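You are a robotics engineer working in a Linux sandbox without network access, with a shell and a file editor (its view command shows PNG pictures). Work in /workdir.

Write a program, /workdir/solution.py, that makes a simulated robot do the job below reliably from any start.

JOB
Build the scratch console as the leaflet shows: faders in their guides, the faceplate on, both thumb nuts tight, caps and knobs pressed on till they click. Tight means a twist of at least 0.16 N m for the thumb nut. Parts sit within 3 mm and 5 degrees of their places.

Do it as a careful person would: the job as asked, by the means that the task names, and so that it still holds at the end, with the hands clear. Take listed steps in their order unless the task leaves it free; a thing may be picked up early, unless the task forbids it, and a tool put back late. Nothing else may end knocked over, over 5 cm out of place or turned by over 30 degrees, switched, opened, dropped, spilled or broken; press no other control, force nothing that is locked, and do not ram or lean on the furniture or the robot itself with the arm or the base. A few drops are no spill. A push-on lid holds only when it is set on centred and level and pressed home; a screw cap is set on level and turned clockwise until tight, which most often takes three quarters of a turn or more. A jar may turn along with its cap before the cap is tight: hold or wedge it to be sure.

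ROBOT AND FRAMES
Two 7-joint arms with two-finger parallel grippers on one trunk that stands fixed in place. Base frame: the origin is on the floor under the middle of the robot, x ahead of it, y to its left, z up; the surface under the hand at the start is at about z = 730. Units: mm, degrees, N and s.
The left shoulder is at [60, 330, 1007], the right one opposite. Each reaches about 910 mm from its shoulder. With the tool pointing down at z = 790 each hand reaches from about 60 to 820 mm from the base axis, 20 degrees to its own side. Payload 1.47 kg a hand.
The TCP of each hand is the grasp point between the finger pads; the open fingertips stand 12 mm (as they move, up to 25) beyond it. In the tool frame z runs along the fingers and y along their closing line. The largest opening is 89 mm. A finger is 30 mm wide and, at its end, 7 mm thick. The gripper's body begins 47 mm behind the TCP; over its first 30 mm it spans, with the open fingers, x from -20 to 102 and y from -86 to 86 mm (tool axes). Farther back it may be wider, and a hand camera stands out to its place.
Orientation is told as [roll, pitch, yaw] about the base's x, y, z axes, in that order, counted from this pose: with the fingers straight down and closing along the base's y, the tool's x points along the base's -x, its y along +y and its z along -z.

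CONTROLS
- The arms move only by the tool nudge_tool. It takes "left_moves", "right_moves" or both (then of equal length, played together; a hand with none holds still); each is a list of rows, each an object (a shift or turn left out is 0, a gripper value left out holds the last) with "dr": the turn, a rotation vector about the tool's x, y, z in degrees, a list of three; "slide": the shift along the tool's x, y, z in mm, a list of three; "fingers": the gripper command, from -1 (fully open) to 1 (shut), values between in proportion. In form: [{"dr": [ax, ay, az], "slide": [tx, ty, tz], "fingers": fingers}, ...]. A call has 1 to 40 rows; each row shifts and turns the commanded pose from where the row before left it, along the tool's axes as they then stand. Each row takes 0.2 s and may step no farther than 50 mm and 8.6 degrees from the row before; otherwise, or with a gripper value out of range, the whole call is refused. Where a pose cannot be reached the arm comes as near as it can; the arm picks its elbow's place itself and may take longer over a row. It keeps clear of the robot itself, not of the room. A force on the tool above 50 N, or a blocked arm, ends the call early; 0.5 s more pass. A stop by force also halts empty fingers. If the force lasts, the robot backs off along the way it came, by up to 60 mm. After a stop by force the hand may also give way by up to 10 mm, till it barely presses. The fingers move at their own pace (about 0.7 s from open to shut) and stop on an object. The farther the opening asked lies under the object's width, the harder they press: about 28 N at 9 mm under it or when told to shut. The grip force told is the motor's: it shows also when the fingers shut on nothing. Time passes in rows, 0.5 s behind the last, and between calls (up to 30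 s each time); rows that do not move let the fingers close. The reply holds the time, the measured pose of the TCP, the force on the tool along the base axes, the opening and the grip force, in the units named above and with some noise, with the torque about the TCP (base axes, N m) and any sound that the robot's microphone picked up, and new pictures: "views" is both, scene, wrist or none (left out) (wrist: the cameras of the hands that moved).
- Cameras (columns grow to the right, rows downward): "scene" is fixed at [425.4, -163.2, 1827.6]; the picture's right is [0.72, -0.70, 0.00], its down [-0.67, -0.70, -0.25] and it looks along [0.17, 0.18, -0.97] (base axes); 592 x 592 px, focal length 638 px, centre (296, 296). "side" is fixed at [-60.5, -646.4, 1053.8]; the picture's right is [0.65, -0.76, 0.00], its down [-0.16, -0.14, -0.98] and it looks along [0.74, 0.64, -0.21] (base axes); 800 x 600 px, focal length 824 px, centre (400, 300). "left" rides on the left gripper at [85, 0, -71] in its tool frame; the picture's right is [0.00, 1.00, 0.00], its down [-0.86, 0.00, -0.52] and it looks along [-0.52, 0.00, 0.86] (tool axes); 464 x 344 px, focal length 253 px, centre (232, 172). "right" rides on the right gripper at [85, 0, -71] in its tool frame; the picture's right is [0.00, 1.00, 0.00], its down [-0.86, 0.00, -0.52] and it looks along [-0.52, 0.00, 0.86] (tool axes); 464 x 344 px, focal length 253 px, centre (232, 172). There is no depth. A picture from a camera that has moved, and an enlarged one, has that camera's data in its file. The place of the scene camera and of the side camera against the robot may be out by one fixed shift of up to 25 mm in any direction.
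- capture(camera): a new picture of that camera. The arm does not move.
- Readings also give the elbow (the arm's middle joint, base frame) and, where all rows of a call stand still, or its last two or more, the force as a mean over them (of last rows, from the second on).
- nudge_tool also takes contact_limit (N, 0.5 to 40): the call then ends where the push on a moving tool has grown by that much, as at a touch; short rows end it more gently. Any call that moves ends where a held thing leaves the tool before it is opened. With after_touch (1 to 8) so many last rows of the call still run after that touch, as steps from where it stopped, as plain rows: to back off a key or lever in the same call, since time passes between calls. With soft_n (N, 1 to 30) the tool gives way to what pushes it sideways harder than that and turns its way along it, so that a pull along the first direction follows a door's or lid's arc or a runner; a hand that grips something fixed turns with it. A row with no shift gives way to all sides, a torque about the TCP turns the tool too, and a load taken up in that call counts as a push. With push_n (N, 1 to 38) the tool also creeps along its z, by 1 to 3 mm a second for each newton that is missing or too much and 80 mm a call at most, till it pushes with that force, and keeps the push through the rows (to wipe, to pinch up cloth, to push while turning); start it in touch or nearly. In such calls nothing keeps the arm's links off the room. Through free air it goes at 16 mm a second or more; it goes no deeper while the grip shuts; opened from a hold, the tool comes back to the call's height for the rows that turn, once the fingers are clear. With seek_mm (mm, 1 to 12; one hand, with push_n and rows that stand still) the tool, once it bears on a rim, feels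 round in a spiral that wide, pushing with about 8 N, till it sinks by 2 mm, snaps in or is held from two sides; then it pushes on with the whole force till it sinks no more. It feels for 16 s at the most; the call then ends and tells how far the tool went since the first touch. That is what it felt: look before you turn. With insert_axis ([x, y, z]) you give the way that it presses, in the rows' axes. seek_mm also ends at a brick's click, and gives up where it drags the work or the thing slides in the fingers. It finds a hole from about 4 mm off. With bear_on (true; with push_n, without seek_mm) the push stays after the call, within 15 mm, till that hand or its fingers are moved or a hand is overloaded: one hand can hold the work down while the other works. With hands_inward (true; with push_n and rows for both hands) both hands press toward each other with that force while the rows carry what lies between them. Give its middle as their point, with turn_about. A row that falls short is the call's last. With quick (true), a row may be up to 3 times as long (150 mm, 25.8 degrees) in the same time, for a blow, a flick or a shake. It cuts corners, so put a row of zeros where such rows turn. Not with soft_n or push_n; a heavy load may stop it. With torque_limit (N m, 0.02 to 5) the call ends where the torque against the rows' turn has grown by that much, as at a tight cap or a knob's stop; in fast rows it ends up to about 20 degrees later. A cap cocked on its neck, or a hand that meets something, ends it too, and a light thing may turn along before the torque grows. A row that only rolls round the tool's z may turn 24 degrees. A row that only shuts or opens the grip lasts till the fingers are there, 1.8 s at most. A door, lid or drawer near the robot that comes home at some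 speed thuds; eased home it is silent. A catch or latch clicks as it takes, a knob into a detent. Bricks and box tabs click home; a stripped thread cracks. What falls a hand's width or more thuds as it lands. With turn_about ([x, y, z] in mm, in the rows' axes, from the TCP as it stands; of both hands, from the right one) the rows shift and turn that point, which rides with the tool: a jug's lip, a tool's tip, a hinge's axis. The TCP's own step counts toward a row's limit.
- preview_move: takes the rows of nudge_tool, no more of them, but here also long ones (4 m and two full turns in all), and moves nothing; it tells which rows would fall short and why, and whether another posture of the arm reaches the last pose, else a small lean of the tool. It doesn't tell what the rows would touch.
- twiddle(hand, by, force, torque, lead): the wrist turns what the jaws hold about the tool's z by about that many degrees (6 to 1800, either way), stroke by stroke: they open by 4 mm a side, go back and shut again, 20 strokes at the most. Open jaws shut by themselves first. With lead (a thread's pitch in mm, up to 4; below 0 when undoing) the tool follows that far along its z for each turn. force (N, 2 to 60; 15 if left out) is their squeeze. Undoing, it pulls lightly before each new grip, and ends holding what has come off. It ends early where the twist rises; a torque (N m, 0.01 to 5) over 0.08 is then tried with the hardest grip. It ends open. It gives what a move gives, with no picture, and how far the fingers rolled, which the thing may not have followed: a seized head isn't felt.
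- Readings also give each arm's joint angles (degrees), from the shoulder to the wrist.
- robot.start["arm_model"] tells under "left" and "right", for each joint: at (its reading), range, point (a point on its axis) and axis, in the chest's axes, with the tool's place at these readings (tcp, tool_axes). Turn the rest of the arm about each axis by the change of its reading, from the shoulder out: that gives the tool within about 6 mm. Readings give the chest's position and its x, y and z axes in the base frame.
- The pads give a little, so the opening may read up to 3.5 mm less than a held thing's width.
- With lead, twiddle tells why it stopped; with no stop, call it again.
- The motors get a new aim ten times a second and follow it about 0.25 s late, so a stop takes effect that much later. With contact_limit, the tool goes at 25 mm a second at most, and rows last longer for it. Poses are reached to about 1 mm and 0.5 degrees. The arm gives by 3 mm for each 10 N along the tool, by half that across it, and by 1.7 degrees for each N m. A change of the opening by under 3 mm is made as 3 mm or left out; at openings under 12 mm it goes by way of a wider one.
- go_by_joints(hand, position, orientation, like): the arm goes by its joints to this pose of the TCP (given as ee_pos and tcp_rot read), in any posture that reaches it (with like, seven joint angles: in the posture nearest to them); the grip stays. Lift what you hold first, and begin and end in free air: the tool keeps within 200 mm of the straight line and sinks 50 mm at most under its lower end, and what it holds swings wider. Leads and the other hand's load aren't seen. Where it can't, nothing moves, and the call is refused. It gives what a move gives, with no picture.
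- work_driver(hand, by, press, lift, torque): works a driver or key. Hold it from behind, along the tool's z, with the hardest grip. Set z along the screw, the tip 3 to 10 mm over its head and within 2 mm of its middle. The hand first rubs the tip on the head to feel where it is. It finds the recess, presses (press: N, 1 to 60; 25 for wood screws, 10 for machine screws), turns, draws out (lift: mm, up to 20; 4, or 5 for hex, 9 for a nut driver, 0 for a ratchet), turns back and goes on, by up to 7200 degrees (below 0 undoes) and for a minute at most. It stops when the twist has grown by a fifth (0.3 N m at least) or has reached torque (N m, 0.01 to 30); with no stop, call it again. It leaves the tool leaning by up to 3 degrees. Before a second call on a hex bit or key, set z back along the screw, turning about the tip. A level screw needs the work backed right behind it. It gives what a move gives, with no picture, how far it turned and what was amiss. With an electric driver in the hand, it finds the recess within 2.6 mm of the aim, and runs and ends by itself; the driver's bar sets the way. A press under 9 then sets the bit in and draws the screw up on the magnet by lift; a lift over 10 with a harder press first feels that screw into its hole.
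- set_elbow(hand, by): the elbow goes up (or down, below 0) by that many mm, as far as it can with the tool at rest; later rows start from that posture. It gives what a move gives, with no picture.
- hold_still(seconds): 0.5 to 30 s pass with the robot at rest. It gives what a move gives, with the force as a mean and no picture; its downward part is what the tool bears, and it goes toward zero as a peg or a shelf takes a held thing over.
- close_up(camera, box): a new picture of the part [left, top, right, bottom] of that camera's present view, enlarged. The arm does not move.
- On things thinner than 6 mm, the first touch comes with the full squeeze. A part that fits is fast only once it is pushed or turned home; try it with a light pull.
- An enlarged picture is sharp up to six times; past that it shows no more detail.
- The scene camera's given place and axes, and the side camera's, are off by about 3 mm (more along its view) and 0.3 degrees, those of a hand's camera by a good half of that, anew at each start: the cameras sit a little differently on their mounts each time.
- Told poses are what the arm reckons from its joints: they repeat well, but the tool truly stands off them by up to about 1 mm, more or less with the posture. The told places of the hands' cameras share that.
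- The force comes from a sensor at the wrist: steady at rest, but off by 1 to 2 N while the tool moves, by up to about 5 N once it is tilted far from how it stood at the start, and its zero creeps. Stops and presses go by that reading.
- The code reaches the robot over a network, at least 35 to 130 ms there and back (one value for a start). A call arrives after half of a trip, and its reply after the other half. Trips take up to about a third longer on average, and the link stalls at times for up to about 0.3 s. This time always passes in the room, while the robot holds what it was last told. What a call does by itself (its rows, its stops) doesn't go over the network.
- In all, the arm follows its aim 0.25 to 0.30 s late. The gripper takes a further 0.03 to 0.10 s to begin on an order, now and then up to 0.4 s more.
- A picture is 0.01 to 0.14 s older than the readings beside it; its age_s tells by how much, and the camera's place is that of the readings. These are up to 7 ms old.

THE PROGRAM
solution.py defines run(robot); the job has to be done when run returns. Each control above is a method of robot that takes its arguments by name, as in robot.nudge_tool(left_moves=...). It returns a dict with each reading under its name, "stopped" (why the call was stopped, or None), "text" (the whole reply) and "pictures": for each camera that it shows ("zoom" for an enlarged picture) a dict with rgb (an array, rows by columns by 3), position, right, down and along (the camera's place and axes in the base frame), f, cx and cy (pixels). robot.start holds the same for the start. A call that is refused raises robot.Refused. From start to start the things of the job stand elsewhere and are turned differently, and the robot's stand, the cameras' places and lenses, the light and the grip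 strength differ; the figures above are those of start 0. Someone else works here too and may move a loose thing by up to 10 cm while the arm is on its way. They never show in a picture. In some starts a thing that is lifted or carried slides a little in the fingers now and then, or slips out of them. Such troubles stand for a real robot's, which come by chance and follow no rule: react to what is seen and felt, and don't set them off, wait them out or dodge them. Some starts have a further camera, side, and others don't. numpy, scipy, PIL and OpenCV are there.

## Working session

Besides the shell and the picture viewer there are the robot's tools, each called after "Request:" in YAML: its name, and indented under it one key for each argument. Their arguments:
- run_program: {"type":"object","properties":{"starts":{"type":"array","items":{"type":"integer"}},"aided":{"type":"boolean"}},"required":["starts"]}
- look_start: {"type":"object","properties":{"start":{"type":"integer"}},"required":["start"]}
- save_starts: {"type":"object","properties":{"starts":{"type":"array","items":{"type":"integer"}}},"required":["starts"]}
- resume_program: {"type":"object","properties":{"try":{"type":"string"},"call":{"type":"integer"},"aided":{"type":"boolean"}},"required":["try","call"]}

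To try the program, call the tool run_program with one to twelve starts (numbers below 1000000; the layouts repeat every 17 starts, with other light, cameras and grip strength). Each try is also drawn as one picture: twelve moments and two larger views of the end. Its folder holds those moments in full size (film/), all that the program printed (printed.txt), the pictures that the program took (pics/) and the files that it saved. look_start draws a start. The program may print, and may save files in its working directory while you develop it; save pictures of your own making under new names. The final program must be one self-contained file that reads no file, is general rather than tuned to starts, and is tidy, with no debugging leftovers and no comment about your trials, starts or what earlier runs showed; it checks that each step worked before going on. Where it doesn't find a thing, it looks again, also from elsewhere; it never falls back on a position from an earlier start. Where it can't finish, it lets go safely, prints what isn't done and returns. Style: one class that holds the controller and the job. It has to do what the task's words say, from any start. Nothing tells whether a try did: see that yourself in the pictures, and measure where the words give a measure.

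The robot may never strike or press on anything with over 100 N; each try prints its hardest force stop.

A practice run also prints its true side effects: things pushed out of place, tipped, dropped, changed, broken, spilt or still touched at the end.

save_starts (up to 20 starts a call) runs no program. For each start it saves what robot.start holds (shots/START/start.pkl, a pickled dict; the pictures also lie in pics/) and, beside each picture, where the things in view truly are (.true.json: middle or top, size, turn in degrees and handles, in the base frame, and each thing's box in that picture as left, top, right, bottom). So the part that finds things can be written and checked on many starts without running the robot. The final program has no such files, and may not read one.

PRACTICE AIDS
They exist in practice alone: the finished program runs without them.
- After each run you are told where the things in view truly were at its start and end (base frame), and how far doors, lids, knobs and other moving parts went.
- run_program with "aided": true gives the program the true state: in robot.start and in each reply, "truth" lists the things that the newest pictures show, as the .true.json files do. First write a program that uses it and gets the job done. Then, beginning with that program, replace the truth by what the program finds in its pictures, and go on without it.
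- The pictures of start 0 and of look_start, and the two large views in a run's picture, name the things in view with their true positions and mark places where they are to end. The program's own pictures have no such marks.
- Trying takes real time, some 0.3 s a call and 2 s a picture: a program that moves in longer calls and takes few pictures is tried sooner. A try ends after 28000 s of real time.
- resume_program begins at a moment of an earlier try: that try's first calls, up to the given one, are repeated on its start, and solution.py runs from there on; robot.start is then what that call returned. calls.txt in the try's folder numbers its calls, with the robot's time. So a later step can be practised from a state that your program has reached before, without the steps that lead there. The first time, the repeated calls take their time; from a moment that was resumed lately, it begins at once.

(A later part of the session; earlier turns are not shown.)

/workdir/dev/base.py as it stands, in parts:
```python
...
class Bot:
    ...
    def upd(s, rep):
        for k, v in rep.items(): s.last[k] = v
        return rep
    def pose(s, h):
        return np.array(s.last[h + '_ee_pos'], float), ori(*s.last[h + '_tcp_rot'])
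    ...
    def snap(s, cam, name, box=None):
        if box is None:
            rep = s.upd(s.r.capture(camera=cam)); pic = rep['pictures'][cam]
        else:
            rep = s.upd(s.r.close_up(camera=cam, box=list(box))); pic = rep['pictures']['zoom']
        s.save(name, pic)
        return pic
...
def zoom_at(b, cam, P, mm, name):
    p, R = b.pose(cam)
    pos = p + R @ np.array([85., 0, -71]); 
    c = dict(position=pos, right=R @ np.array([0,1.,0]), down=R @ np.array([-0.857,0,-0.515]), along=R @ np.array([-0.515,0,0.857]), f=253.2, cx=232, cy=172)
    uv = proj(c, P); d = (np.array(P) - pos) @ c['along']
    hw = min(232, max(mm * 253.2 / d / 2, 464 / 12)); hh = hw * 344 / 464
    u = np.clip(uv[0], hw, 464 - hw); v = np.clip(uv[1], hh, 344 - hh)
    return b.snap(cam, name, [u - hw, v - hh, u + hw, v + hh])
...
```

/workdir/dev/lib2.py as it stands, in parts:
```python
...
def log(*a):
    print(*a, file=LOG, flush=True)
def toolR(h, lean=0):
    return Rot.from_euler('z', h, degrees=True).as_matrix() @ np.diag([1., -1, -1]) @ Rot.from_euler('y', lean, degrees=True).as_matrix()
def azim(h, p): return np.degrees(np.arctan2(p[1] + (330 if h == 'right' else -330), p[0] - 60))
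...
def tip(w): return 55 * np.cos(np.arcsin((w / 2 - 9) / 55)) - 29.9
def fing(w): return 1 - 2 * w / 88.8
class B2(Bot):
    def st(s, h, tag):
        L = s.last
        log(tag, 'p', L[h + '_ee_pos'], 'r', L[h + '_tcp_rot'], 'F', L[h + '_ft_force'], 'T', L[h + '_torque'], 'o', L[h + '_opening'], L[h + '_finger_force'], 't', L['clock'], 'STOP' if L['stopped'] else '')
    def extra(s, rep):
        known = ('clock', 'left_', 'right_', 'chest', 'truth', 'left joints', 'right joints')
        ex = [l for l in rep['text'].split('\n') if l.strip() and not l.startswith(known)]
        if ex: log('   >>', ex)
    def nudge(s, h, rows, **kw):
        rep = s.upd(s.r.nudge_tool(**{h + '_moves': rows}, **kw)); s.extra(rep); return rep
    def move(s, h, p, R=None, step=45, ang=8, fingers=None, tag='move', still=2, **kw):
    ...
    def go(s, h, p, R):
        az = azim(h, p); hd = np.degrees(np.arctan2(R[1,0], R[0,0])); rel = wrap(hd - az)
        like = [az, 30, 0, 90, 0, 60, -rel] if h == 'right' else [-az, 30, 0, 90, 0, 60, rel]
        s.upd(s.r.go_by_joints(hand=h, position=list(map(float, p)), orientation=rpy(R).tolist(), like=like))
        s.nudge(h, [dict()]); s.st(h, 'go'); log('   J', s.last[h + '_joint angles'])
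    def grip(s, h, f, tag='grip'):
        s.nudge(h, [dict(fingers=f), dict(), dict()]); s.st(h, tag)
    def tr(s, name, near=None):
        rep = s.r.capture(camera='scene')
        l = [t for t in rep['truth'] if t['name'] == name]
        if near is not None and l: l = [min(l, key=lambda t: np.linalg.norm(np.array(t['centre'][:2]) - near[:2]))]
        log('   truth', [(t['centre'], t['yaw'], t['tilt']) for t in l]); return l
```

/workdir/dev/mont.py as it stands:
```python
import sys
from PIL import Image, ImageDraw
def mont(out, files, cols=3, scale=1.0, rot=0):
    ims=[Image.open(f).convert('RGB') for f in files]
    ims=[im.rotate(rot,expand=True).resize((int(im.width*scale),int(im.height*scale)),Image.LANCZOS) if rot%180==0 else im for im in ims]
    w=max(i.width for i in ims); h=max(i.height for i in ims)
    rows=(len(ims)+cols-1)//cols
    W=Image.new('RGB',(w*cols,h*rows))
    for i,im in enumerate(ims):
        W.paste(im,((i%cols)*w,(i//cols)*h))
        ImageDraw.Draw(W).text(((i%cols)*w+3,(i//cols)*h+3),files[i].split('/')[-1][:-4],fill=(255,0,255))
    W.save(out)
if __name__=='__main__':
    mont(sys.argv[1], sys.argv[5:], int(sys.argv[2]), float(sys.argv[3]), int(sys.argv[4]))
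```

Request:
resume_program:
  try: "007_start9"
  call: 67
  aided: true

```text
start 9: the program ran to its end; ended at 171 s after 47 calls; force stops 0; side effects: none; picture: runs/008_start9/film.png
truly, at the start (base frame, mm): channel fader middle [425.0, -326.0, 751.0], turned 134.0 degrees; channel fader middle [534.0, -412.0, 751.0], turned -46.0 degrees; crossfader middle [631.0, -349.0, 751.0], turned 44.0 degrees; faceplate middle [389.0, 192.0, 740.0], turned 84.0 degrees; channel fader cap middle [456.0, -479.0, 736.0], turned 55.0 degrees; channel fader cap middle [520.0, -272.0, 736.0], turned -55.0 degrees; crossfader cap middle [612.0, -519.0, 736.0], turned -168.0 degrees; thumb nut middle [398.0, -121.0, 739.0], turned -134.0 degrees; thumb nut middle [449.0, -251.0, 739.0], turned -24.0 degrees; filter knob middle [416.0, -29.0, 740.0], turned 37.0 degrees; master knob middle [617.0, -476.0, 740.0], turned -114.0 degrees; filter knob middle [782.0, -290.0, 740.0], turned -87.0 degrees; console chassis middle [580.0, -50.0, 773.0], turned -90.0 degrees
truly, at the end (base frame, mm): channel fader middle [386.0, -257.0, 751.0], turned 134.0 degrees; channel fader middle [572.0, -104.0, 794.0], turned -90.0 degrees; crossfader middle [496.0, -49.0, 794.0], turned -180.0 degrees; faceplate middle [580.0, -49.0, 806.0], turned -90.0 degrees; channel fader cap middle [456.0, -479.0, 736.0], turned 55.0 degrees; channel fader cap middle [520.0, -272.0, 736.0], turned -55.0 degrees; crossfader cap middle [612.0, -519.0, 736.0], turned -168.0 degrees; thumb nut middle [398.0, -121.0, 739.0], turned -134.0 degrees; thumb nut middle [449.0, -251.0, 739.0], turned -24.0 degrees; filter knob middle [416.0, -29.0, 740.0], turned 37.0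 degrees; master knob middle [617.0, -476.0, 740.0], turned -114.0 degrees; filter knob middle [782.0, -290.0, 740.0], turned -87.0 degrees
```

```bash
cd /workdir && cut -c1-220 runs/008_start9/log.txt | grep -v "^{" && python3 dev/mont.py tmp/m.png 4 0.9 0 runs/008_start9/p_?.png
```

```text
go p [399.6, -449.7, 950.0] r [0.2, 0.2, -179.8] F [0.1, 0.1, -0.1] T [-0.02, 0.0, 0.0] o 38.1 0.1 t 96.6 
   J [-18.6, -20.3, -0.7, 140.2, -0.4, 59.9, -19.2]
   truth [([372.0, -277.0, 752.0], 139.0, 0)]
go p [371.8, -277.3, 899.8] r [0.0, 0.2, -130.9] F [-0.2, -0.2, 0.0] T [0.01, -0.03, -0.01] o 38.1 0.0 t 99.6 
   J [48.7, -32.1, -38.1, 152.3, -23.2, 56.1, -20.6]
move [ 372.  -277.   812.5] p [372.3, -277.4, 812.5] r [-0.1, -0.4, -131.0] F [-0.2, 0.2, 0.0] T [-0.03, -0.03, 0.0] o 41.2 0.1 t 101.0 
move [ 372.  -277.   767.5] p [371.7, -276.6, 767.5] r [0.1, 0.2, -131.0] F [0.0, 0.0, 0.2] T [-0.01, 0.01, 0.0] o 41.2 0.0 t 102.6 
grip p [371.7, -276.6, 767.6] r [0.0, 0.3, -131.0] F [-0.1, 0.1, 0.2] T [0.01, -0.03, 0.0] o 24.1 28.0 t 104.0 
move [ 372. -277.  890.] p [372.0, -276.6, 890.5] r [0.1, -0.1, -131.0] F [0.0, 0.0, -0.5] T [-0.01, 0.0, -0.01] o 24.1 28.2 t 106.0 
   >> ['heard: thud', 'stopped in row 3 (right hand): the held thing left the tool; the commanded pose is now the measured one']
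move [572.   5. 890.] p [436.4, -186.8, 890.1] r [-0.1, -0.2, -146.9] F [0.1, 0.2, -0.2] T [-0.03, 0.01, 0.0] o 0.0 16.2 t 107.2 STOP
move [572.    5.  827.5] p [572.0, 5.3, 827.3] r [0.0, -0.1, -179.8] F [0.0, 0.1, 0.2] T [-0.02, 0.01, 0.01] o 0.0 16.5 t 109.4 
down [572.    5.  807.5] p [572.0, 4.9, 808.4] r [0.0, -0.1, 179.7] F [-0.1, 0.4, 0.2] T [-0.08, -0.01, 0.01] o 0.0 16.8 t 111.8 
   >> ['the right tool went since the first touch: [-2.2, -0.2, 0.1]']
seek p [570.1, 4.7, 799.6] r [-0.6, 0.7, -178.7] F [4.4, 6.5, 8.0] T [0.03, -0.1, 0.06] o 0.0 16.1 t 129.4 
open p [570.2, 4.6, 799.0] r [-0.5, 0.8, -178.8] F [0.6, 0.1, -1.5] T [-0.01, -0.08, -0.12] o 34.7 0.1 t 131.4 
move [570.2   4.6 889. ] p [568.2, -1.2, 881.4] r [0.0, 0.1, -178.9] F [-0.2, -0.2, -0.3] T [0.0, -0.01, -0.01] o 33.9 0.1 t 133.2 
go p [399.6, -450.5, 950.2] r [-0.2, 0.1, -179.9] F [-0.2, -0.1, -0.2] T [0.0, -0.04, 0.0] o 33.9 0.0 t 136.4 
   J [-18.8, -20.1, -0.7, 140.0, -0.1, 60.1, -19.6]
   truth [([389.0, 192.0, 740.0], 84.0, 0)]
go p [389.3, 191.8, 899.9] r [-0.1, 0.0, 174.1] F [0.2, -0.3, 0.0] T [0.04, 0.03, 0.0] o 88.8 0.0 t 138.9 
   J [20.7, -16.6, 2.1, 145.7, 0.6, 50.9, 16.4]
move [389.  192.  803.8] p [388.5, 192.0, 804.1] r [-0.1, 0.0, 174.1] F [-0.2, -0.1, 0.1] T [0.01, -0.03, 0.0] o 45.6 0.0 t 140.5 
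move [389.  192.  758.8] p [388.0, 192.1, 758.9] r [0.3, -0.2, 173.6] F [-0.5, -0.1, 0.1] T [0.02, -0.07, 0.0] o 45.6 0.0 t 142.4 
grip p [388.2, 192.1, 759.1] r [0.3, -0.1, 173.7] F [-1.3, 0.1, 1.7] T [0.0, -0.03, 0.04] o 30.0 27.7 t 143.8 
move [389. 192. 880.] p [389.6, 191.5, 880.1] r [-0.1, 0.1, 174.1] F [0.0, -0.2, -3.2] T [0.03, -0.01, 0.0] o 30.0 27.7 t 146.3 
move [419. 192. 880.] p [419.1, 191.6, 879.9] r [0.1, 0.0, 90.0] F [-0.2, -0.1, -3.4] T [0.02, -0.02, 0.0] o 30.0 27.8 t 149.7 
move [580. -50. 880.] p [579.8, -49.6, 880.1] r [0.0, -0.4, 0.1] F [0.2, -0.7, -2.7] T [0.11, 0.04, 0.01] o 30.0 28.0 t 153.1 
move [580.  -50.  848.8] p [579.4, -50.1, 848.8] r [0.1, 0.2, -0.3] F [-0.2, -0.4, -3.5] T [0.05, -0.02, 0.0] o 30.0 28.2 t 155.0 
move [580.  -50.  847.8] p [580.3, -50.4, 847.8] r [0.1, 0.3, 0.2] F [0.1, -0.2, -3.6] T [0.03, 0.02, 0.01] o 30.0 28.0 t 156.2 
   truth [([582.0, -50.0, 829.0], -90.0, 0)]
   >> ["stopped in row 3 (left hand): the force on the tool changed by as much as was asked; the commanded pose now lies on the row's line, as far along as the tool got"]
down [580.  -50.  821.8] p [580.0, -50.5, 844.5] r [0.1, 0.3, 0.1] F [-1.4, 0.0, -2.7] T [0.02, -0.08, -0.02] o 30.0 27.6 t 157.8 STOP
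still p [580.2, -50.6, 844.6] r [0.1, 0.2, 0.1] F [-0.8, -0.4, -2.8] T [0.02, -0.04, -0.03] o 30.0 28.2 t 159.0 
   truth [([582.0, -50.0, 826.0], -90.0, 0)]
   >> ['the left tool went since the first touch: [-1.8, 0.7, -19.7]', 'stopped in row 10 (left hand): it sank and bears again, or is held from two sides; the commanded pose is now the measured one']
seek p [578.7, -49.8, 824.8] r [-0.3, -0.4, -0.3] F [-0.3, -1.0, -0.8] T [0.14, 0.04, -0.04] o 30.0 27.7 t 163.5 STOP
   truth [([580.0, -49.0, 806.0], -90.0, 0)]
open p [578.7, -49.8, 824.7] r [-0.3, -0.4, -0.2] F [0.0, -0.7, 0.1] T [0.11, 0.0, 0.0] o 39.5 0.1 t 165.1 
move [578.7 -49.8 914.7] p [579.0, -50.1, 915.2] r [-0.3, -0.4, -0.3] F [-0.5, -0.2, 0.0] T [0.03, -0.07, 0.0] o 39.5 0.1 t 166.9 
go p [379.9, 480.1, 1000.0] r [0.2, 0.0, -155.2] F [-0.2, -0.6, 0.0] T [0.08, -0.03, 0.0] o 39.5 0.0 t 171.4 
   J [-23.6, -23.8, -1.4, 134.7, -0.4, 69.2, 0.0]
```

View /workdir/tmp/m.png

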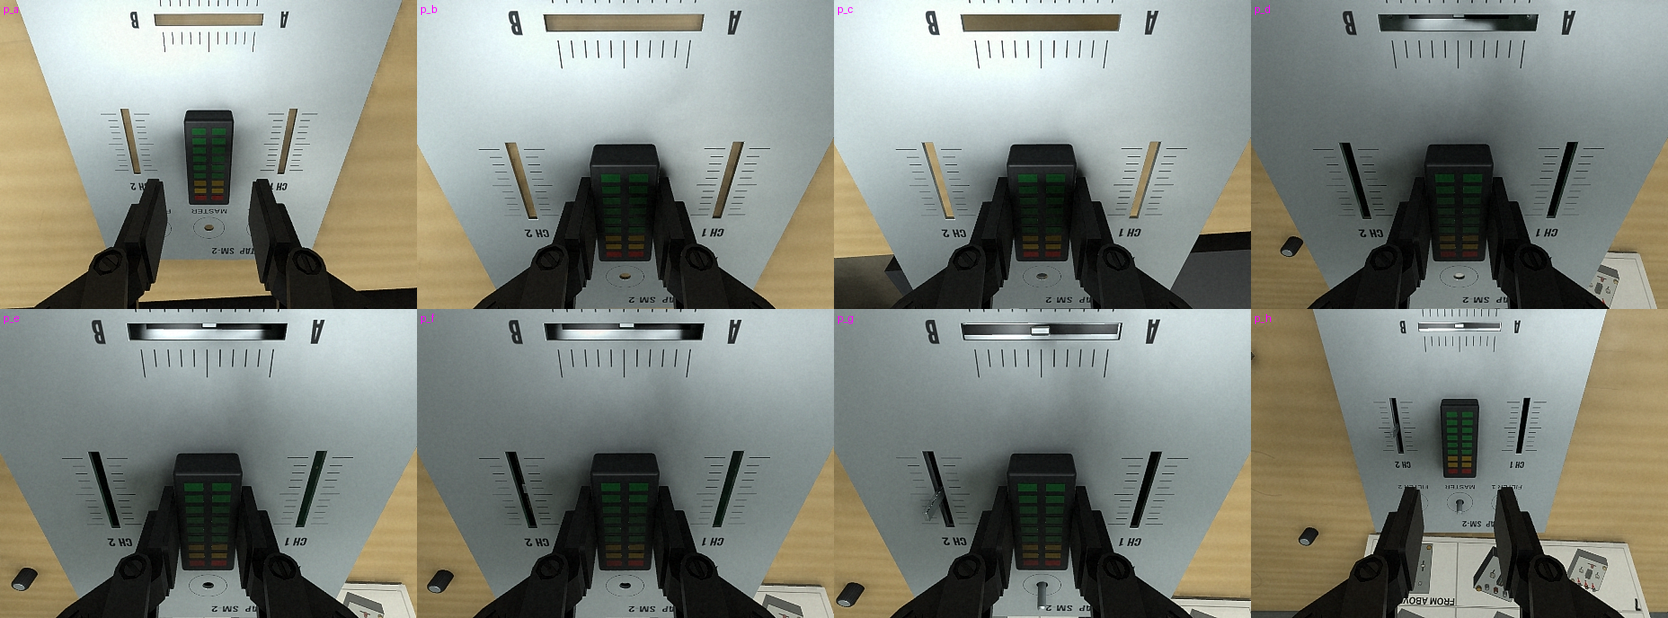

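```bash
cd /workdir && tail -3 runs/008_start9/calls.txt && cat > dev/e8.py <<'E'
def run(robot):
    b = B2(robot); h = 'right'
    C = np.array([580., -49.5])
    for k, (near, off) in enumerate((((398, -121), (105, -80)), ((449, -251), (-105, 80)))):
        t = b.tr('thumb nut', near)[0]; w = 24
        p = np.array(t['centre']); az = azim(h, p); R = toolR(az)
        z = 730 + 6 + tip(w)
        b.go(h, [p[0], p[1], 860], R)
        b.move(h, [p[0], p[1], z + 30], R, fingers=fing(w + 16))
        b.move(h, [p[0], p[1], z], R, step=15)
        b.grip(h, 1)
        b.move(h, [p[0], p[1], 865], R, step=25)
        zoom_at(b, h, b.pose(h)[0] - [0, 0, 20], 70, 'n%d_a' % k)
        q = C + off; R = toolR(azim(h, q) + 60)
        b.move(h, [q[0], q[1], 865], R)
        b.move(h, [q[0], q[1], z + 77 + 10], R, step=15)
        b.move(h, [q[0], q[1], z + 77 + 5], R)
        zoom_at(b, h, b.pose(h)[0] - [0, 0, 25], 70, 'n%d_b' % k)
        b.move(h, [q[0], q[1], z + 66], R, step=2, contact_limit=3, tag='down')
        b.nudge(h, [dict()] * 3); b.st(h, 'still'); b.tr('thumb nut', q)
        zoom_at(b, h, b.pose(h)[0] - [0, 0, 25], 70, 'n%d_c' % k)
        if k == 1:
            b.nudge(h, [dict()] * 10, push_n=5, seek_mm=3); b.st(h, 'seek'); b.tr('thumb nut', q)
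        for i in range(5):
            rep = b.upd(robot.twiddle(hand=h, by=720, force=15, torque=0.22, lead=1.0)); b.extra(rep); b.st(h, 'twiddle'); log(rep['stopped'], [k_ for k_ in rep if not k_.startswith(('left_', 'right_'))]); b.tr('thumb nut', q)
            zoom_at(b, h, b.pose(h)[0] - [0, 0, 25], 70, 'n%d_t%d' % (k, i))
            if rep['stopped']: break
        b.move(h, b.pose(h)[0] + [0, 0, 60], step=25)
E
cat dev/base.py dev/lib2.py dev/e8.py > solution.py
```

```text
112 166.9 s capture
113 170.6 s go_by_joints
114 171.4 s nudge_tool
```

Request:
resume_program:
  try: "008_start9"
  call: 114
  aided: true

```text
start 9: the program ran to its end; ended at 481 s after 54 calls; force stops 0; side effects: none; picture: runs/009_start9/film.png
truly, at the start (base frame, mm): channel fader middle [425.0, -326.0, 751.0], turned 134.0 degrees; channel fader middle [534.0, -412.0, 751.0], turned -46.0 degrees; crossfader middle [631.0, -349.0, 751.0], turned 44.0 degrees; faceplate middle [389.0, 192.0, 740.0], turned 84.0 degrees; channel fader cap middle [456.0, -479.0, 736.0], turned 55.0 degrees; channel fader cap middle [520.0, -272.0, 736.0], turned -55.0 degrees; crossfader cap middle [612.0, -519.0, 736.0], turned -168.0 degrees; thumb nut middle [398.0, -121.0, 739.0], turned -134.0 degrees; thumb nut middle [449.0, -251.0, 739.0], turned -24.0 degrees; filter knob middle [416.0, -29.0, 740.0], turned 37.0 degrees; master knob middle [617.0, -476.0, 740.0], turned -114.0 degrees; filter knob middle [782.0, -290.0, 740.0], turned -87.0 degrees; console chassis middle [580.0, -50.0, 773.0], turned -90.0 degrees
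truly, at the end (base frame, mm): channel fader middle [677.0, 59.0, 818.0], turned 72.0 degrees; channel fader middle [573.0, -105.0, 794.0], turned -90.0 degrees; crossfader middle [497.0, -50.0, 794.0], turned -180.0 degrees; faceplate middle [581.0, -50.0, 818.0], turned -90.0 degrees; channel fader cap middle [456.0, -479.0, 736.0], turned 55.0 degrees; channel fader cap middle [520.0, -272.0, 736.0], turned -55.0 degrees; crossfader cap middle [612.0, -519.0, 736.0], turned -168.0 degrees; thumb nut middle [685.0, -130.0, 810.0], turned 113.0 degrees; thumb nut middle [469.0, 27.0, 828.0], turned 9.0 degrees; filter knob middle [416.0, -29.0, 740.0], turned 37.0 degrees; master knob middle [617.0, -476.0, 740.0], turned -114.0 degrees; filter knob middle [782.0, -290.0, 740.0], turned -87.0 degrees; console chassis middle [580.0, -50.0, 773.0], turned -90.0 degrees; console leaflet middle [888.0, 10.0, 863.0], turned -93.0 degrees
```

```bash
cd /workdir && cut -c1-420 runs/009_start9/log.txt | grep -v "^{" && python3 dev/mont.py tmp/m.png 6 0.6 0 runs/009_start9/n?_*.png
```

```text
   truth [([398.0, -121.0, 739.0], -134.0, 0)]
go p [398.0, -121.7, 860.1] r [0.1, -0.1, -148.4] F [-0.3, -0.1, -0.1] T [0.0, -0.05, 0.0] o 33.9 0.1 t 176.9 
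   J [28.2, -4.3, 3.5, 141.0, 0.3, 43.4, -0.1]
move [ 398. -121.  791.] p [398.0, -120.0, 791.6] r [0.1, -0.1, -148.4] F [-0.4, 0.2, -0.1] T [-0.04, -0.07, -0.01] o 40.0 0.1 t 178.3 
move [ 398. -121.  761.] p [398.0, -120.9, 760.2] r [-0.3, 0.3, -147.9] F [-0.1, -0.1, 0.0] T [0.0, -0.02, -0.01] o 40.0 0.0 t 179.9 
grip p [397.9, -120.9, 760.2] r [-0.3, 0.3, -147.9] F [-0.1, 0.1, -0.1] T [-0.01, 0.01, 0.0] o 23.5 27.4 t 181.5 
move [ 398. -121.  865.] p [398.2, -120.7, 865.3] r [0.1, -0.2, -148.3] F [-0.1, -0.2, -0.8] T [0.02, -0.03, -0.02] o 23.5 28.1 t 183.5 
move [ 685.  -129.5  865. ] p [684.7, -130.7, 865.6] r [0.3, 0.2, -102.4] F [0.2, -0.1, -0.7] T [0.0, 0.02, -0.01] o 23.5 27.8 t 186.0 
move [ 685.  -129.5  848. ] p [685.4, -129.0, 847.7] r [-0.2, -0.3, -102.0] F [0.0, 0.2, -0.4] T [-0.05, 0.0, 0.0] o 23.5 27.2 t 187.4 
move [ 685.  -129.5  843. ] p [685.0, -129.7, 843.0] r [-0.2, 0.2, -102.5] F [-0.1, 0.2, -0.9] T [-0.04, 0.0, 0.0] o 23.5 27.9 t 188.6 
   >> ["stopped in row 3 (right hand): the force on the tool changed by as much as was asked; the commanded pose now lies on the row's line, as far along as the tool got"]
down [ 685.  -129.5  827. ] p [684.9, -129.4, 841.0] r [-0.2, 0.2, -102.5] F [-0.3, -0.1, 0.5] T [-0.04, 0.02, -0.02] o 23.5 27.9 t 190.0 STOP
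still p [685.0, -129.4, 841.0] r [-0.2, 0.2, -102.5] F [0.0, -0.1, 0.1] T [-0.01, 0.05, -0.02] o 23.5 27.5 t 191.2 
   truth [([685.0, -129.0, 820.0], -89.0, 0)]
   >> ['fingers rolled: 720.0', 'strokes: 7']
twiddle p [685.7, -130.1, 839.4] r [-0.1, -0.1, 77.0] F [-0.2, 0.1, -0.5] T [-0.03, -0.02, 0.0] o 36.7 0.0 t 243.1 
None ['stopped', 'text', 'clock', 'chest position', 'chest axes', 'fingers rolled', 'strokes', 'truth', 'pictures']
   truth [([685.0, -130.0, 813.0], -126.0, 0)]
   >> ['fingers rolled: 720.0', 'strokes: 5']
twiddle p [685.6, -130.0, 837.5] r [-0.1, -0.6, 77.3] F [0.3, 0.2, -0.3] T [-0.04, 0.04, 0.01] o 36.1 0.0 t 290.1 
None ['stopped', 'text', 'clock', 'chest position', 'chest axes', 'fingers rolled', 'strokes', 'truth', 'pictures']
   truth [([685.0, -130.0, 811.0], -126.0, 0)]
   >> ['fingers rolled: 79.0', 'strokes: 3', 'stopped: the twist at the wrist rose to the torque asked for']
twiddle p [685.6, -130.3, 837.5] r [-0.5, 0.2, -179.7] F [0.4, 0.4, -0.1] T [-0.07, 0.06, 0.01] o 35.6 0.2 t 314.0 STOP
the twist at the wrist rose to the torque asked for ['stopped', 'text', 'clock', 'chest position', 'chest axes', 'fingers rolled', 'strokes', 'truth', 'pictures']
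   truth [([685.0, -130.0, 810.0], 113.0, 0)]
move [ 685.6 -130.3  897.5] p [685.3, -130.2, 897.7] r [-0.6, 0.2, -179.7] F [-0.1, 0.0, -0.3] T [-0.01, -0.02, 0.0] o 36.1 0.1 t 315.8 
   truth [([449.0, -251.0, 739.0], -24.0, 0)]
go p [449.0, -251.1, 860.1] r [0.0, 0.2, -168.5] F [0.2, 0.0, -0.1] T [-0.02, 0.03, -0.01] o 36.1 0.1 t 319.0 
   J [8.8, -4.6, 2.7, 141.4, 0.3, 43.0, -0.2]
move [ 449. -251.  791.] p [448.2, -251.2, 790.7] r [-0.1, -0.2, -168.5] F [0.2, -0.3, -0.1] T [0.04, 0.03, -0.01] o 40.0 0.0 t 320.4 
move [ 449. -251.  761.] p [449.3, -250.5, 761.4] r [0.0, -0.2, -168.5] F [0.1, -0.1, 0.0] T [0.0, 0.0, 0.01] o 40.0 0.1 t 321.8 
grip p [449.2, -251.4, 761.3] r [0.0, -0.2, -168.5] F [-0.1, 0.0, 0.0] T [-0.04, -0.03, 0.01] o 24.4 28.0 t 323.1 
move [ 449. -251.  865.] p [448.6, -250.8, 864.8] r [0.2, 0.1, -168.5] F [-0.1, 0.1, -1.0] T [-0.02, -0.02, 0.0] o 24.4 27.6 t 325.1 
move [475.   30.5 865. ] p [475.5, 31.0, 865.4] r [0.1, 0.1, -79.3] F [0.2, 0.0, -0.8] T [-0.01, 0.03, 0.0] o 24.4 27.5 t 328.7 
move [475.   30.5 848. ] p [475.0, 30.6, 851.9] r [0.2, 0.1, -78.8] F [-1.8, -2.0, 6.0] T [-0.04, 0.08, 0.01] o 24.4 27.8 t 330.1 
move [475.   30.5 843. ] p [476.5, 31.9, 849.2] r [0.6, 0.2, -78.7] F [-3.1, -2.9, 15.2] T [-0.07, 0.05, 0.05] o 24.1 27.8 t 331.3 
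   >> ["stopped in row 4 (right hand): the force on the tool changed by as much as was asked; the commanded pose now lies on the row's line, as far along as the tool got"]
down [475.   30.5 827. ] p [476.6, 32.1, 847.0] r [0.3, 0.2, -78.8] F [-0.3, 0.3, 1.7] T [0.01, 0.04, 0.0] o 23.5 27.5 t 332.7 STOP
still p [475.6, 30.8, 847.0] r [-0.4, -0.1, -79.3] F [0.1, -0.6, 0.3] T [-0.04, 0.03, 0.0] o 23.5 28.1 t 333.9 
   truth [([475.0, 31.0, 829.0], 57.0, 6)]
   >> ['the right tool went since the first touch: [-2.6, 3.6, -0.1]']
seek p [473.1, 34.8, 846.8] r [-0.1, -0.4, -79.1] F [0.1, -2.2, 4.2] T [-0.03, -0.01, -0.03] o 23.5 27.4 t 351.3 
   truth [([473.0, 35.0, 829.0], 57.0, 6)]
   >> ['fingers rolled: 720.0', 'strokes: 5']
twiddle p [472.0, 38.2, 850.8] r [0.4, 0.0, 102.0] F [0.1, 0.2, -0.3] T [-0.03, 0.01, -0.02] o 36.1 0.1 t 391.7 
None ['stopped', 'text', 'clock', 'chest position', 'chest axes', 'fingers rolled', 'strokes', 'truth', 'pictures']
   truth [([474.0, 36.0, 829.0], 62.0, 7)]
   >> ['fingers rolled: 720.0', 'strokes: 5']
twiddle p [470.0, 38.4, 857.3] r [0.7, 0.4, 101.2] F [0.1, 0.2, -0.2] T [-0.04, 0.01, -0.01] o 36.7 0.0 t 440.8 
None ['stopped', 'text', 'clock', 'chest position', 'chest axes', 'fingers rolled', 'strokes', 'truth', 'pictures']
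   truth [([471.0, 36.0, 829.0], 56.0, 7)]
   >> ['fingers rolled: 430.0', 'strokes: 3', 'stopped: the grip shut on nothing']
twiddle p [468.9, 38.5, 862.4] r [0.1, -1.0, -149.2] F [-0.3, 0.0, 0.8] T [-0.02, -0.02, 0.0] o 0.0 22.1 t 480.0 STOP
the grip shut on nothing ['stopped', 'text', 'clock', 'chest position', 'chest axes', 'fingers rolled', 'strokes', 'truth', 'pictures']
   truth [([469.0, 28.0, 828.0], 10.0, 5)]
   >> ['stopped in row 2 (right hand): the held thing left the tool; the commanded pose is now the measured one']
move [468.9  38.5 922.4] p [468.7, 38.9, 898.5] r [0.1, -0.9, -149.3] F [-0.4, 0.0, -0.1] T [-0.01, -0.04, 0.0] o 0.0 22.1 t 481.0 STOP
```

View /workdir/tmp/m.png

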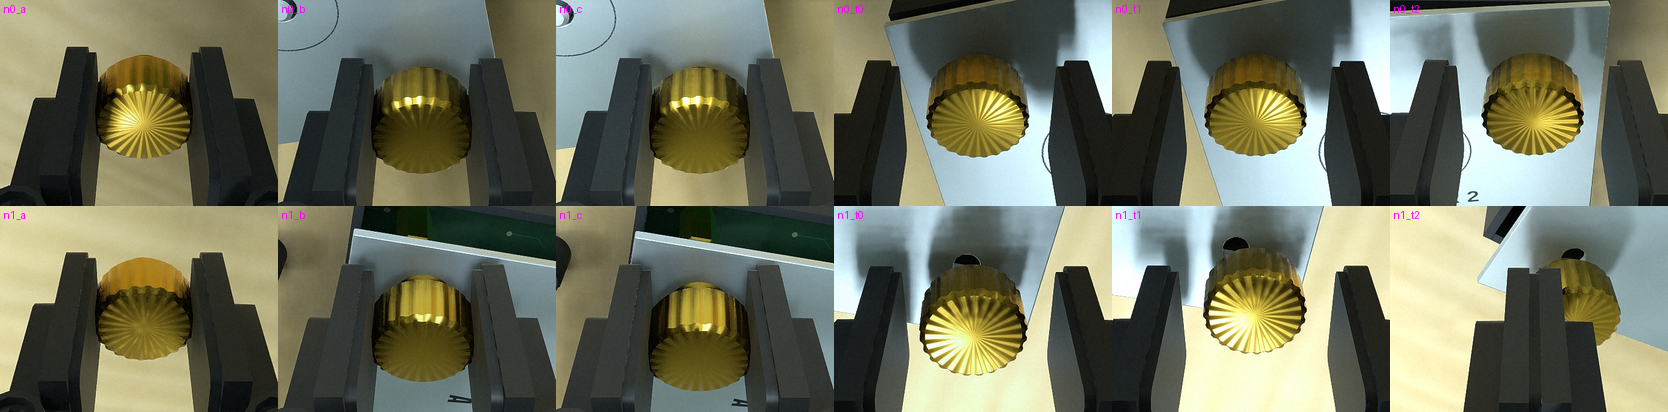

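```bash
cd /workdir && cat > dev/e9.py <<'E'
def press(b, h, q, R, z_top, tag, name, force=20):
    b.move(h, [q[0], q[1], z_top + 12], R, step=15)
    b.move(h, [q[0], q[1], z_top + 4], R)
    zoom_at(b, h, b.pose(h)[0] - [0, 0, 28], 70, tag + '_b')
    b.move(h, [q[0], q[1], z_top - 16], R, step=1.5, contact_limit=3, tag='down')
    b.nudge(h, [dict()] * 2); b.st(h, 'still'); b.tr(name, q)
    zoom_at(b, h, b.pose(h)[0] - [0, 0, 28], 70, tag + '_c')
    b.nudge(h, [dict()] * 10, push_n=5, seek_mm=3); b.st(h, 'seek'); b.tr(name, q)
    for i in range(8):
        b.nudge(h, [dict(slide=[0, 0, 1.2]), dict(), dict()]); b.st(h, 'step')
        if b.last[h + '_ft_force'][2] > 24: break
    b.tr(name, q)
    zoom_at(b, h, b.pose(h)[0] - [0, 0, 28], 70, tag + '_d')
    b.nudge(h, [dict(slide=[0, 0, -b.last[h + '_ft_force'][2] * 0.3]), dict(), dict()]); b.st(h, 'relieve')
    b.nudge(h, [dict(slide=[0, 0, -1.5]), dict(), dict()]); b.st(h, 'pull')
    b.nudge(h, [dict(slide=[0, 0, 1.5]), dict(), dict()]); b.st(h, 'back')
    b.grip(h, fing(34), 'open')
    b.move(h, b.pose(h)[0] + [0, 0, 50], step=25); b.tr(name, q)
def run(robot):
    b = B2(robot); h = 'right'
    C = np.array([580., -49.5])
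    b.go(h, [400, -450, 950], toolR(0))
    for k, (name, near, off) in enumerate((('master knob', (617, -476), (78, 0)), ('filter knob', (416, -29), (78, -48)))):
        t = b.tr(name, near)[0]; w = 21
        p = np.array(t['centre']); az = azim(h, p); R = toolR(az)
        z = 730 + 5 + tip(w)
        b.go(h, [p[0], p[1], 860], R)
        b.move(h, [p[0], p[1], z + 30], R, fingers=fing(w + 16))
        b.move(h, [p[0], p[1], z], R, step=15)
        b.grip(h, 1)
        b.move(h, [p[0], p[1], 865], R, step=25)
        zoom_at(b, h, b.pose(h)[0] - [0, 0, 20], 70, 'k%d_a' % k)
        q = C + off; R = toolR(0)
        b.move(h, [q[0], q[1], 865], R)
        press(b, h, q, R, z + 86, 'k%d' % k, name)
    b.go(h, [400, -150, 950], toolR(0))
    t = b.tr('channel fader cap', (520, -272))[0]; log(t)
    p = np.array(t['centre'])
    for k, hd in enumerate((t['yaw'] + 90, t['yaw'] - 90)):
        b.go(h, [p[0], p[1], 800], toolR(hd)); zoom_at(b, h, p, 60, 'c_%d' % k)
E
cat dev/base.py dev/lib2.py dev/e9.py > solution.py
```

```text
(no output)
```

Request:
resume_program:
  try: "007_start9"
  call: 67
  aided: true

```text
start 9: the program ran to its end; ended at 183 s after 79 calls; force stops 0; side effects: none; picture: runs/010_start9/film.png
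truly, at the start (base frame, mm): channel fader middle [425.0, -326.0, 751.0], turned 134.0 degrees; channel fader middle [534.0, -412.0, 751.0], turned -46.0 degrees; crossfader middle [631.0, -349.0, 751.0], turned 44.0 degrees; faceplate middle [389.0, 192.0, 740.0], turned 84.0 degrees; channel fader cap middle [456.0, -479.0, 736.0], turned 55.0 degrees; channel fader cap middle [520.0, -272.0, 736.0], turned -55.0 degrees; crossfader cap middle [612.0, -519.0, 736.0], turned -168.0 degrees; thumb nut middle [398.0, -121.0, 739.0], turned -134.0 degrees; thumb nut middle [449.0, -251.0, 739.0], turned -24.0 degrees; filter knob middle [416.0, -29.0, 740.0], turned 37.0 degrees; master knob middle [617.0, -476.0, 740.0], turned -114.0 degrees; filter knob middle [782.0, -290.0, 740.0], turned -87.0 degrees; console chassis middle [580.0, -50.0, 773.0], turned -90.0 degrees
truly, at the end (base frame, mm): channel fader middle [372.0, -277.0, 752.0], turned 139.0 degrees; channel fader middle [572.0, -104.0, 794.0], turned -90.0 degrees; crossfader middle [496.0, -49.0, 794.0], turned -180.0 degrees; faceplate middle [389.0, 192.0, 740.0], turned 84.0 degrees; channel fader cap middle [456.0, -479.0, 736.0], turned 55.0 degrees; channel fader cap middle [520.0, -272.0, 736.0], turned -55.0 degrees; crossfader cap middle [612.0, -519.0, 736.0], turned -168.0 degrees; thumb nut middle [398.0, -121.0, 739.0], turned -134.0 degrees; thumb nut middle [449.0, -251.0, 739.0], turned -24.0 degrees; filter knob middle [658.0, -98.0, 812.0], turned -4.0 degrees; master knob middle [658.0, -50.0, 812.0], turned -101.0 degrees; filter knob middle [782.0, -290.0, 740.0], turned -87.0 degrees; console chassis middle [580.0, -50.0, 773.0], turned -90.0 degrees
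```

```bash
cd /workdir && cut -c1-260 runs/010_start9/log.txt | sed 's/ T \[[^]]*\]//' && python3 dev/mont.py tmp/m.png 5 0.7 0 runs/010_start9/k?_*.png runs/010_start9/c_?.png
```

```text
go p [399.7, -449.4, 949.8] r [0.0, 0.0, -179.9] F [0.3, 0.0, 0.2] o 38.1 0.0 t 95.0 
   J [-18.4, -20.1, -0.9, 140.0, -0.3, 60.2, -19.3]
   truth [([617.0, -476.0, 740.0], -114.0, 0)]
go p [617.1, -476.2, 859.9] r [-0.2, -0.2, 165.4] F [-0.2, 0.0, 0.0] o 38.1 0.1 t 97.7 
   J [-15.3, 26.6, 0.6, 99.4, -0.1, 54.2, -0.1]
move [ 617.  -476.   790.1] p [617.1, -476.0, 789.7] r [0.3, 0.1, 165.4] F [0.0, -0.1, -0.2] o 38.1 0.1 t 99.1 
move [ 617.  -476.   760.1] p [616.5, -475.7, 760.8] r [-0.2, 0.2, 164.9] F [-0.2, 0.1, -0.1] o 38.1 0.1 t 100.5 
grip p [616.5, -475.7, 760.8] r [-0.2, 0.2, 164.9] F [-0.4, 0.0, -0.2] o 20.7 27.8 t 102.1 
move [ 617. -476.  865.] p [618.1, -476.0, 864.9] r [-0.2, 0.1, 165.4] F [-0.3, -0.1, -0.2] o 20.7 28.3 t 104.1 
move [658.  -49.5 865. ] p [655.6, -49.8, 862.6] r [0.2, -0.2, -179.9] F [-0.1, 0.0, -0.6] o 20.7 27.6 t 107.3 
move [658.  -49.5 858.1] p [658.8, -49.3, 858.1] r [0.2, -0.2, -179.9] F [-0.2, -0.1, 0.1] o 20.7 27.6 t 108.5 
move [658.  -49.5 850.1] p [658.0, -49.0, 850.1] r [-0.2, 0.4, -179.9] F [0.3, 0.3, -0.1] o 20.7 27.7 t 109.7 
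   >> ["stopped in row 7 (right hand): the force on the tool changed by as much as was asked; the commanded pose now lies on the row's line, as far along as the tool got"]
down [658.  -49.5 830.1] p [657.8, -49.6, 844.5] r [-0.2, 0.2, -179.9] F [-0.4, 0.2, 0.3] o 20.7 28.0 t 111.8 STOP
still p [657.9, -49.5, 844.6] r [-0.2, 0.2, -179.9] F [-0.2, 0.1, 0.0] o 20.7 28.2 t 112.8 
   truth [([659.0, -49.0, 824.0], -100.0, 0)]
   >> ['the right tool went since the first touch: [-0.7, -0.1, -12.0]', 'stopped in row 10 (right hand): it sank and bears again, or is held from two sides; the commanded pose is now the measured one']
seek p [657.1, -49.9, 832.9] r [0.0, -0.1, -179.9] F [-0.2, -0.1, 0.9] o 20.4 27.6 t 116.3 STOP
   truth [([658.0, -50.0, 812.0], -101.0, 1)]
step p [657.3, -49.9, 832.8] r [0.0, -0.1, -179.9] F [0.2, 0.0, 2.2] o 20.4 27.7 t 117.6 
step p [657.3, -49.9, 832.8] r [0.0, -0.1, -179.9] F [-0.8, -0.5, 3.8] o 20.4 27.8 t 118.8 
step p [657.4, -49.9, 832.7] r [0.0, -0.1, -179.9] F [-2.4, -1.4, 6.8] o 20.4 27.8 t 119.9 
step p [657.4, -49.9, 832.7] r [0.0, -0.1, -179.9] F [-3.3, -1.6, 8.1] o 20.4 28.0 t 121.1 
step p [657.4, -49.9, 832.7] r [0.0, -0.1, -179.9] F [-4.3, -2.0, 9.4] o 20.4 28.5 t 122.3 
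step p [657.4, -49.9, 832.7] r [0.0, -0.1, -179.9] F [-5.0, -2.5, 11.1] o 20.4 27.8 t 123.5 
step p [657.4, -49.9, 832.6] r [0.0, 0.0, -179.9] F [-5.7, -2.8, 12.4] o 20.4 27.9 t 124.7 
step p [657.5, -49.9, 832.6] r [0.0, 0.0, -179.9] F [-6.6, -3.4, 13.8] o 20.4 28.1 t 125.9 
   truth [([658.0, -50.0, 812.0], -101.0, 0)]
relieve p [657.5, -49.9, 832.6] r [0.0, 0.0, -179.9] F [-4.4, -2.3, 9.9] o 20.4 28.0 t 127.3 
pull p [657.5, -49.9, 832.7] r [0.0, 0.0, -179.9] F [-2.8, -1.3, 6.9] o 20.4 27.7 t 128.5 
back p [657.5, -49.9, 832.7] r [0.0, 0.0, -179.9] F [-3.5, -1.7, 8.1] o 20.4 28.1 t 129.7 
open p [657.4, -50.0, 832.8] r [0.0, -0.1, -179.9] F [0.0, 0.1, 0.0] o 33.6 0.1 t 131.9 
move [657.4 -50.  882.8] p [657.3, -50.2, 876.8] r [-0.1, 0.0, -179.9] F [-0.3, 0.1, -0.3] o 33.6 0.1 t 133.3 
   truth [([658.0, -50.0, 812.0], -101.0, 0)]
   truth [([416.0, -29.0, 740.0], 37.0, 0)]
go p [415.8, -28.8, 860.1] r [0.0, 0.1, -139.9] F [0.1, -0.2, -0.1] o 33.6 0.0 t 136.1 
   J [39.4, 7.6, 0.9, 126.8, -0.1, 45.6, 0.3]
move [416.  -29.  790.1] p [415.9, -29.2, 790.2] r [0.0, 0.1, -139.9] F [-0.2, -0.3, 0.1] o 36.7 0.0 t 137.4 
move [416.  -29.  760.1] p [416.3, -28.9, 760.9] r [0.1, 0.0, -139.4] F [-0.8, 0.5, 1.3] o 36.7 0.0 t 139.0 
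grip p [416.5, -28.8, 759.8] r [0.1, 0.0, -139.4] F [0.1, 0.0, -0.2] o 20.7 27.8 t 140.4 
move [416. -29. 865.] p [416.3, -29.3, 864.8] r [-0.3, -0.2, -139.9] F [-0.2, 0.1, -0.4] o 20.7 27.9 t 142.4 
move [658.  -97.5 865. ] p [657.7, -98.0, 865.6] r [0.2, 0.4, -180.0] F [0.1, 0.1, -0.3] o 20.7 28.3 t 144.7 
move [658.  -97.5 858.1] p [658.3, -96.8, 858.5] r [0.1, -0.1, -179.9] F [0.0, 0.1, 0.0] o 20.7 27.9 t 145.9 
move [658.  -97.5 850.1] p [658.2, -98.0, 850.5] r [0.1, -0.1, -179.9] F [0.0, -0.1, -0.1] o 20.7 27.8 t 147.1 
   >> ["stopped in row 15 (right hand): the force on the tool changed by as much as was asked; the commanded pose now lies on the row's line, as far along as the tool got"]
down [658.  -97.5 830.1] p [657.9, -98.2, 831.5] r [-0.4, 0.0, 179.6] F [0.0, 0.1, 0.6] o 20.7 28.1 t 150.7 STOP
still p [657.9, -98.3, 831.5] r [-0.4, 0.0, 179.6] F [-0.1, -0.2, 0.4] o 20.7 28.1 t 151.7 
   truth [([658.0, -98.0, 812.0], -4.0, 1)]
   >> ['the right tool went since the first touch: [-0.7, -0.3, 0.2]', 'stopped in row 10 (right hand): it sank and bears again, or is held from two sides; the commanded pose is now the measured one']
seek p [657.6, -98.5, 831.6] r [-0.7, 1.0, 179.5] F [0.4, 0.1, 0.6] o 20.7 27.5 t 156.2 STOP
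   truth [([658.0, -98.0, 812.0], -4.0, 1)]
step p [657.7, -98.5, 831.5] r [-0.7, 1.0, 179.5] F [0.0, -0.1, 2.4] o 20.7 27.8 t 157.4 
step p [657.8, -98.5, 831.4] r [-0.7, 1.0, 179.5] F [-0.4, -0.1, 3.9] o 20.7 28.1 t 158.6 
step p [658.0, -98.4, 831.4] r [-0.7, 1.0, 179.5] F [-1.4, -0.7, 5.5] o 20.7 27.9 t 159.8 
step p [658.0, -98.4, 831.3] r [-0.6, 1.0, 179.5] F [-2.5, -1.1, 7.0] o 20.7 27.6 t 161.0 
step p [658.0, -98.5, 831.3] r [-0.6, 1.0, 179.5] F [-4.2, -1.8, 10.0] o 20.7 27.8 t 162.2 
step p [658.1, -98.5, 831.2] r [-0.7, 1.0, 179.5] F [-5.0, -2.1, 11.7] o 20.7 28.5 t 163.3 
step p [658.1, -98.5, 831.2] r [-0.7, 1.0, 179.5] F [-5.8, -2.5, 13.0] o 20.7 28.1 t 164.5 
step p [658.2, -98.5, 831.1] r [-0.7, 1.0, 179.5] F [-6.7, -2.6, 14.3] o 20.7 28.0 t 165.7 
   truth [([658.0, -98.0, 812.0], -4.0, 1)]
relieve p [658.1, -98.5, 831.2] r [-0.7, 1.2, 179.4] F [-1.6, -1.5, 8.2] o 20.7 27.8 t 167.1 
pull p [658.1, -98.5, 831.2] r [-0.7, 1.2, 179.4] F [-0.9, -0.9, 6.7] o 20.7 28.0 t 168.3 
back p [658.1, -98.5, 831.2] r [-0.7, 1.2, 179.4] F [-1.4, -1.4, 7.9] o 20.7 27.9 t 169.5 
open p [657.9, -98.6, 831.4] r [-0.6, 0.9, 179.5] F [-0.2, -0.1, 0.1] o 33.9 0.1 t 171.3 
move [657.9 -98.6 881.4] p [658.1, -98.3, 876.4] r [-0.6, 0.9, 179.5] F [-0.1, 0.0, -0.2] o 33.9 0.0 t 172.7 
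   truth [([658.0, -98.0, 812.0], -4.0, 0)]
go p [399.7, -150.1, 949.7] r [-0.2, -0.2, 179.9] F [-0.2, -0.4, 0.1] o 33.9 0.0 t 175.5 
   J [27.2, -15.2, 0.5, 135.6, 0.5, 59.6, 27.6]
   truth [([520.0, -272.0, 736.0], -55.0, 90)]
{'name': 'channel fader cap', 'centre': [520.0, -272.0, 736.0], 'size': [22.0, 12.0, 19.0], 'yaw': -55.0, 'tilt': 90, 'foot_top_z': [730.0, 742.0]}
go p [519.9, -271.6, 800.1] r [-0.2, -0.1, -144.9] F [-0.1, 0.1, 0.0] o 33.9 0.0 t 178.2 
   J [0.6, 14.5, 6.6, 129.4, -2.5, 36.4, -26.1]
go p [519.6, -272.0, 800.0] r [0.0, 0.3, 35.3] F [-0.1, 0.0, -0.3] o 33.9 0.0 t 183.3 
   J [25.6, 15.2, -18.3, 129.3, 7.7, 36.8, 146.4]
```

View /workdir/tmp/m.png

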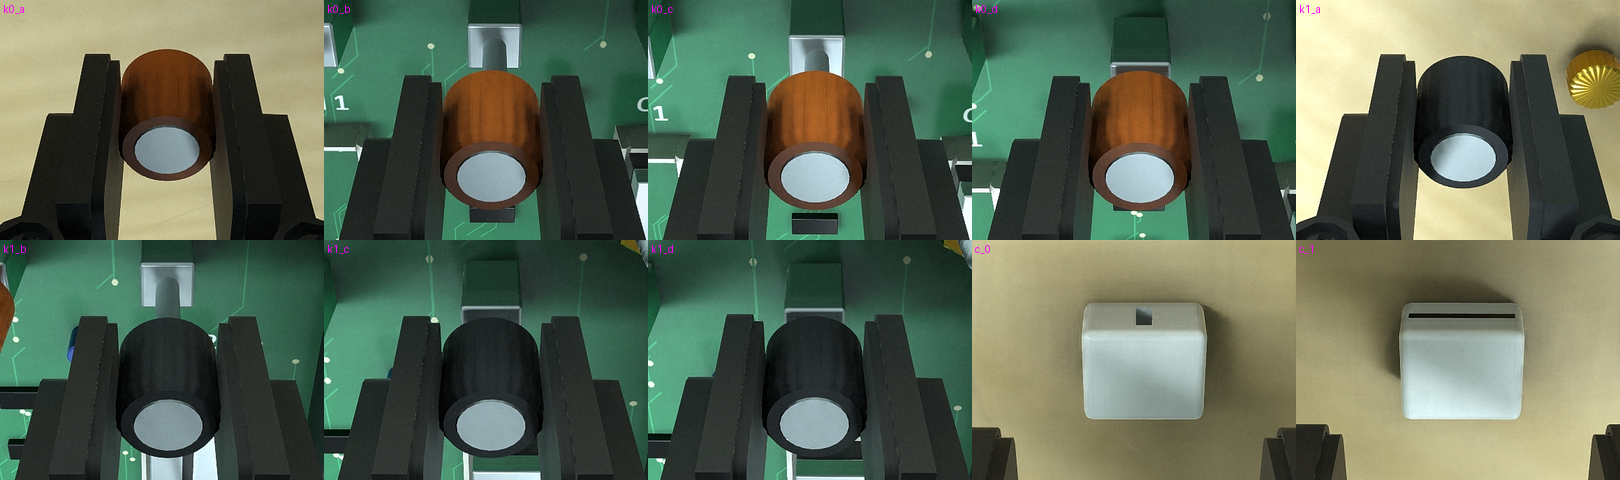

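```bash
cd /workdir && tail -1 runs/010_start9/calls.txt && cat > dev/e10.py <<'E'
def at_tip(P, R, back): return np.array(P, float) - R[:, 2] * back
def run(robot):
    b = B2(robot); h = 'right'
    C = np.array([580., -49.5])
    b.go(h, [520, -272, 900], toolR(0))
    q = C + (78, 0); R = toolR(0); z = 730 + 5 + 25 + 72
    b.go(h, [q[0], q[1], 880], R)
    b.move(h, [q[0] - 0.5, q[1], z], R, step=15); b.grip(h, 1)
    for f in (12, 16, 20, 24, 28, 32):
        try:
            rep = b.nudge(h, [dict()] * 12, push_n=f, soft_n=1.5)
        except robot.Refused as e:
            log('refused', e); rep = b.nudge(h, [dict()] * 12, push_n=f)
        b.st(h, 'push %d' % f)
        if 'click' in rep['text']: log(list(rep)); break
    b.tr('master knob')
    b.grip(h, fing(34), 'open'); b.move(h, b.pose(h)[0] + [0, 0, 50], step=25)
    q = C + (78, -48); z = 730 + 92 + tip(0)
    b.move(h, [q[0], q[1], z + 20], R, fingers=1); b.move(h, [q[0], q[1], z + 3], R)
    rep = b.nudge(h, [dict()] * 25, push_n=30); b.st(h, 'push'); b.tr('filter knob', q)
    b.move(h, b.pose(h)[0] + [0, 0, 70], step=25)
    # cap flip
    p = np.array([520., -272, 736]); hd = -55 + 90
    R = toolR(hd, 57); back = 25 - 9
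    g = at_tip(p + [0, 0, 7.5], R, back)
    b.go(h, g + [0, 0, 100], R); b.grip(h, fing(40))
    b.move(h, g + [0, 0, 30], R); b.snap(h, 'c_a'); b.snap('side', 'c_as') if 'side' in robot.start.get('pictures', {}) else None
    b.move(h, g, R, step=4, contact_limit=4, tag='down'); b.snap(h, 'c_b')
    b.grip(h, 1); b.snap(h, 'c_c')
    b.move(h, g + [0, 0, 60], R); b.tr('channel fader cap', p)
E
cat dev/base.py dev/lib2.py dev/e10.py > solution.py
```

```text
146 183.3 s close_up
```

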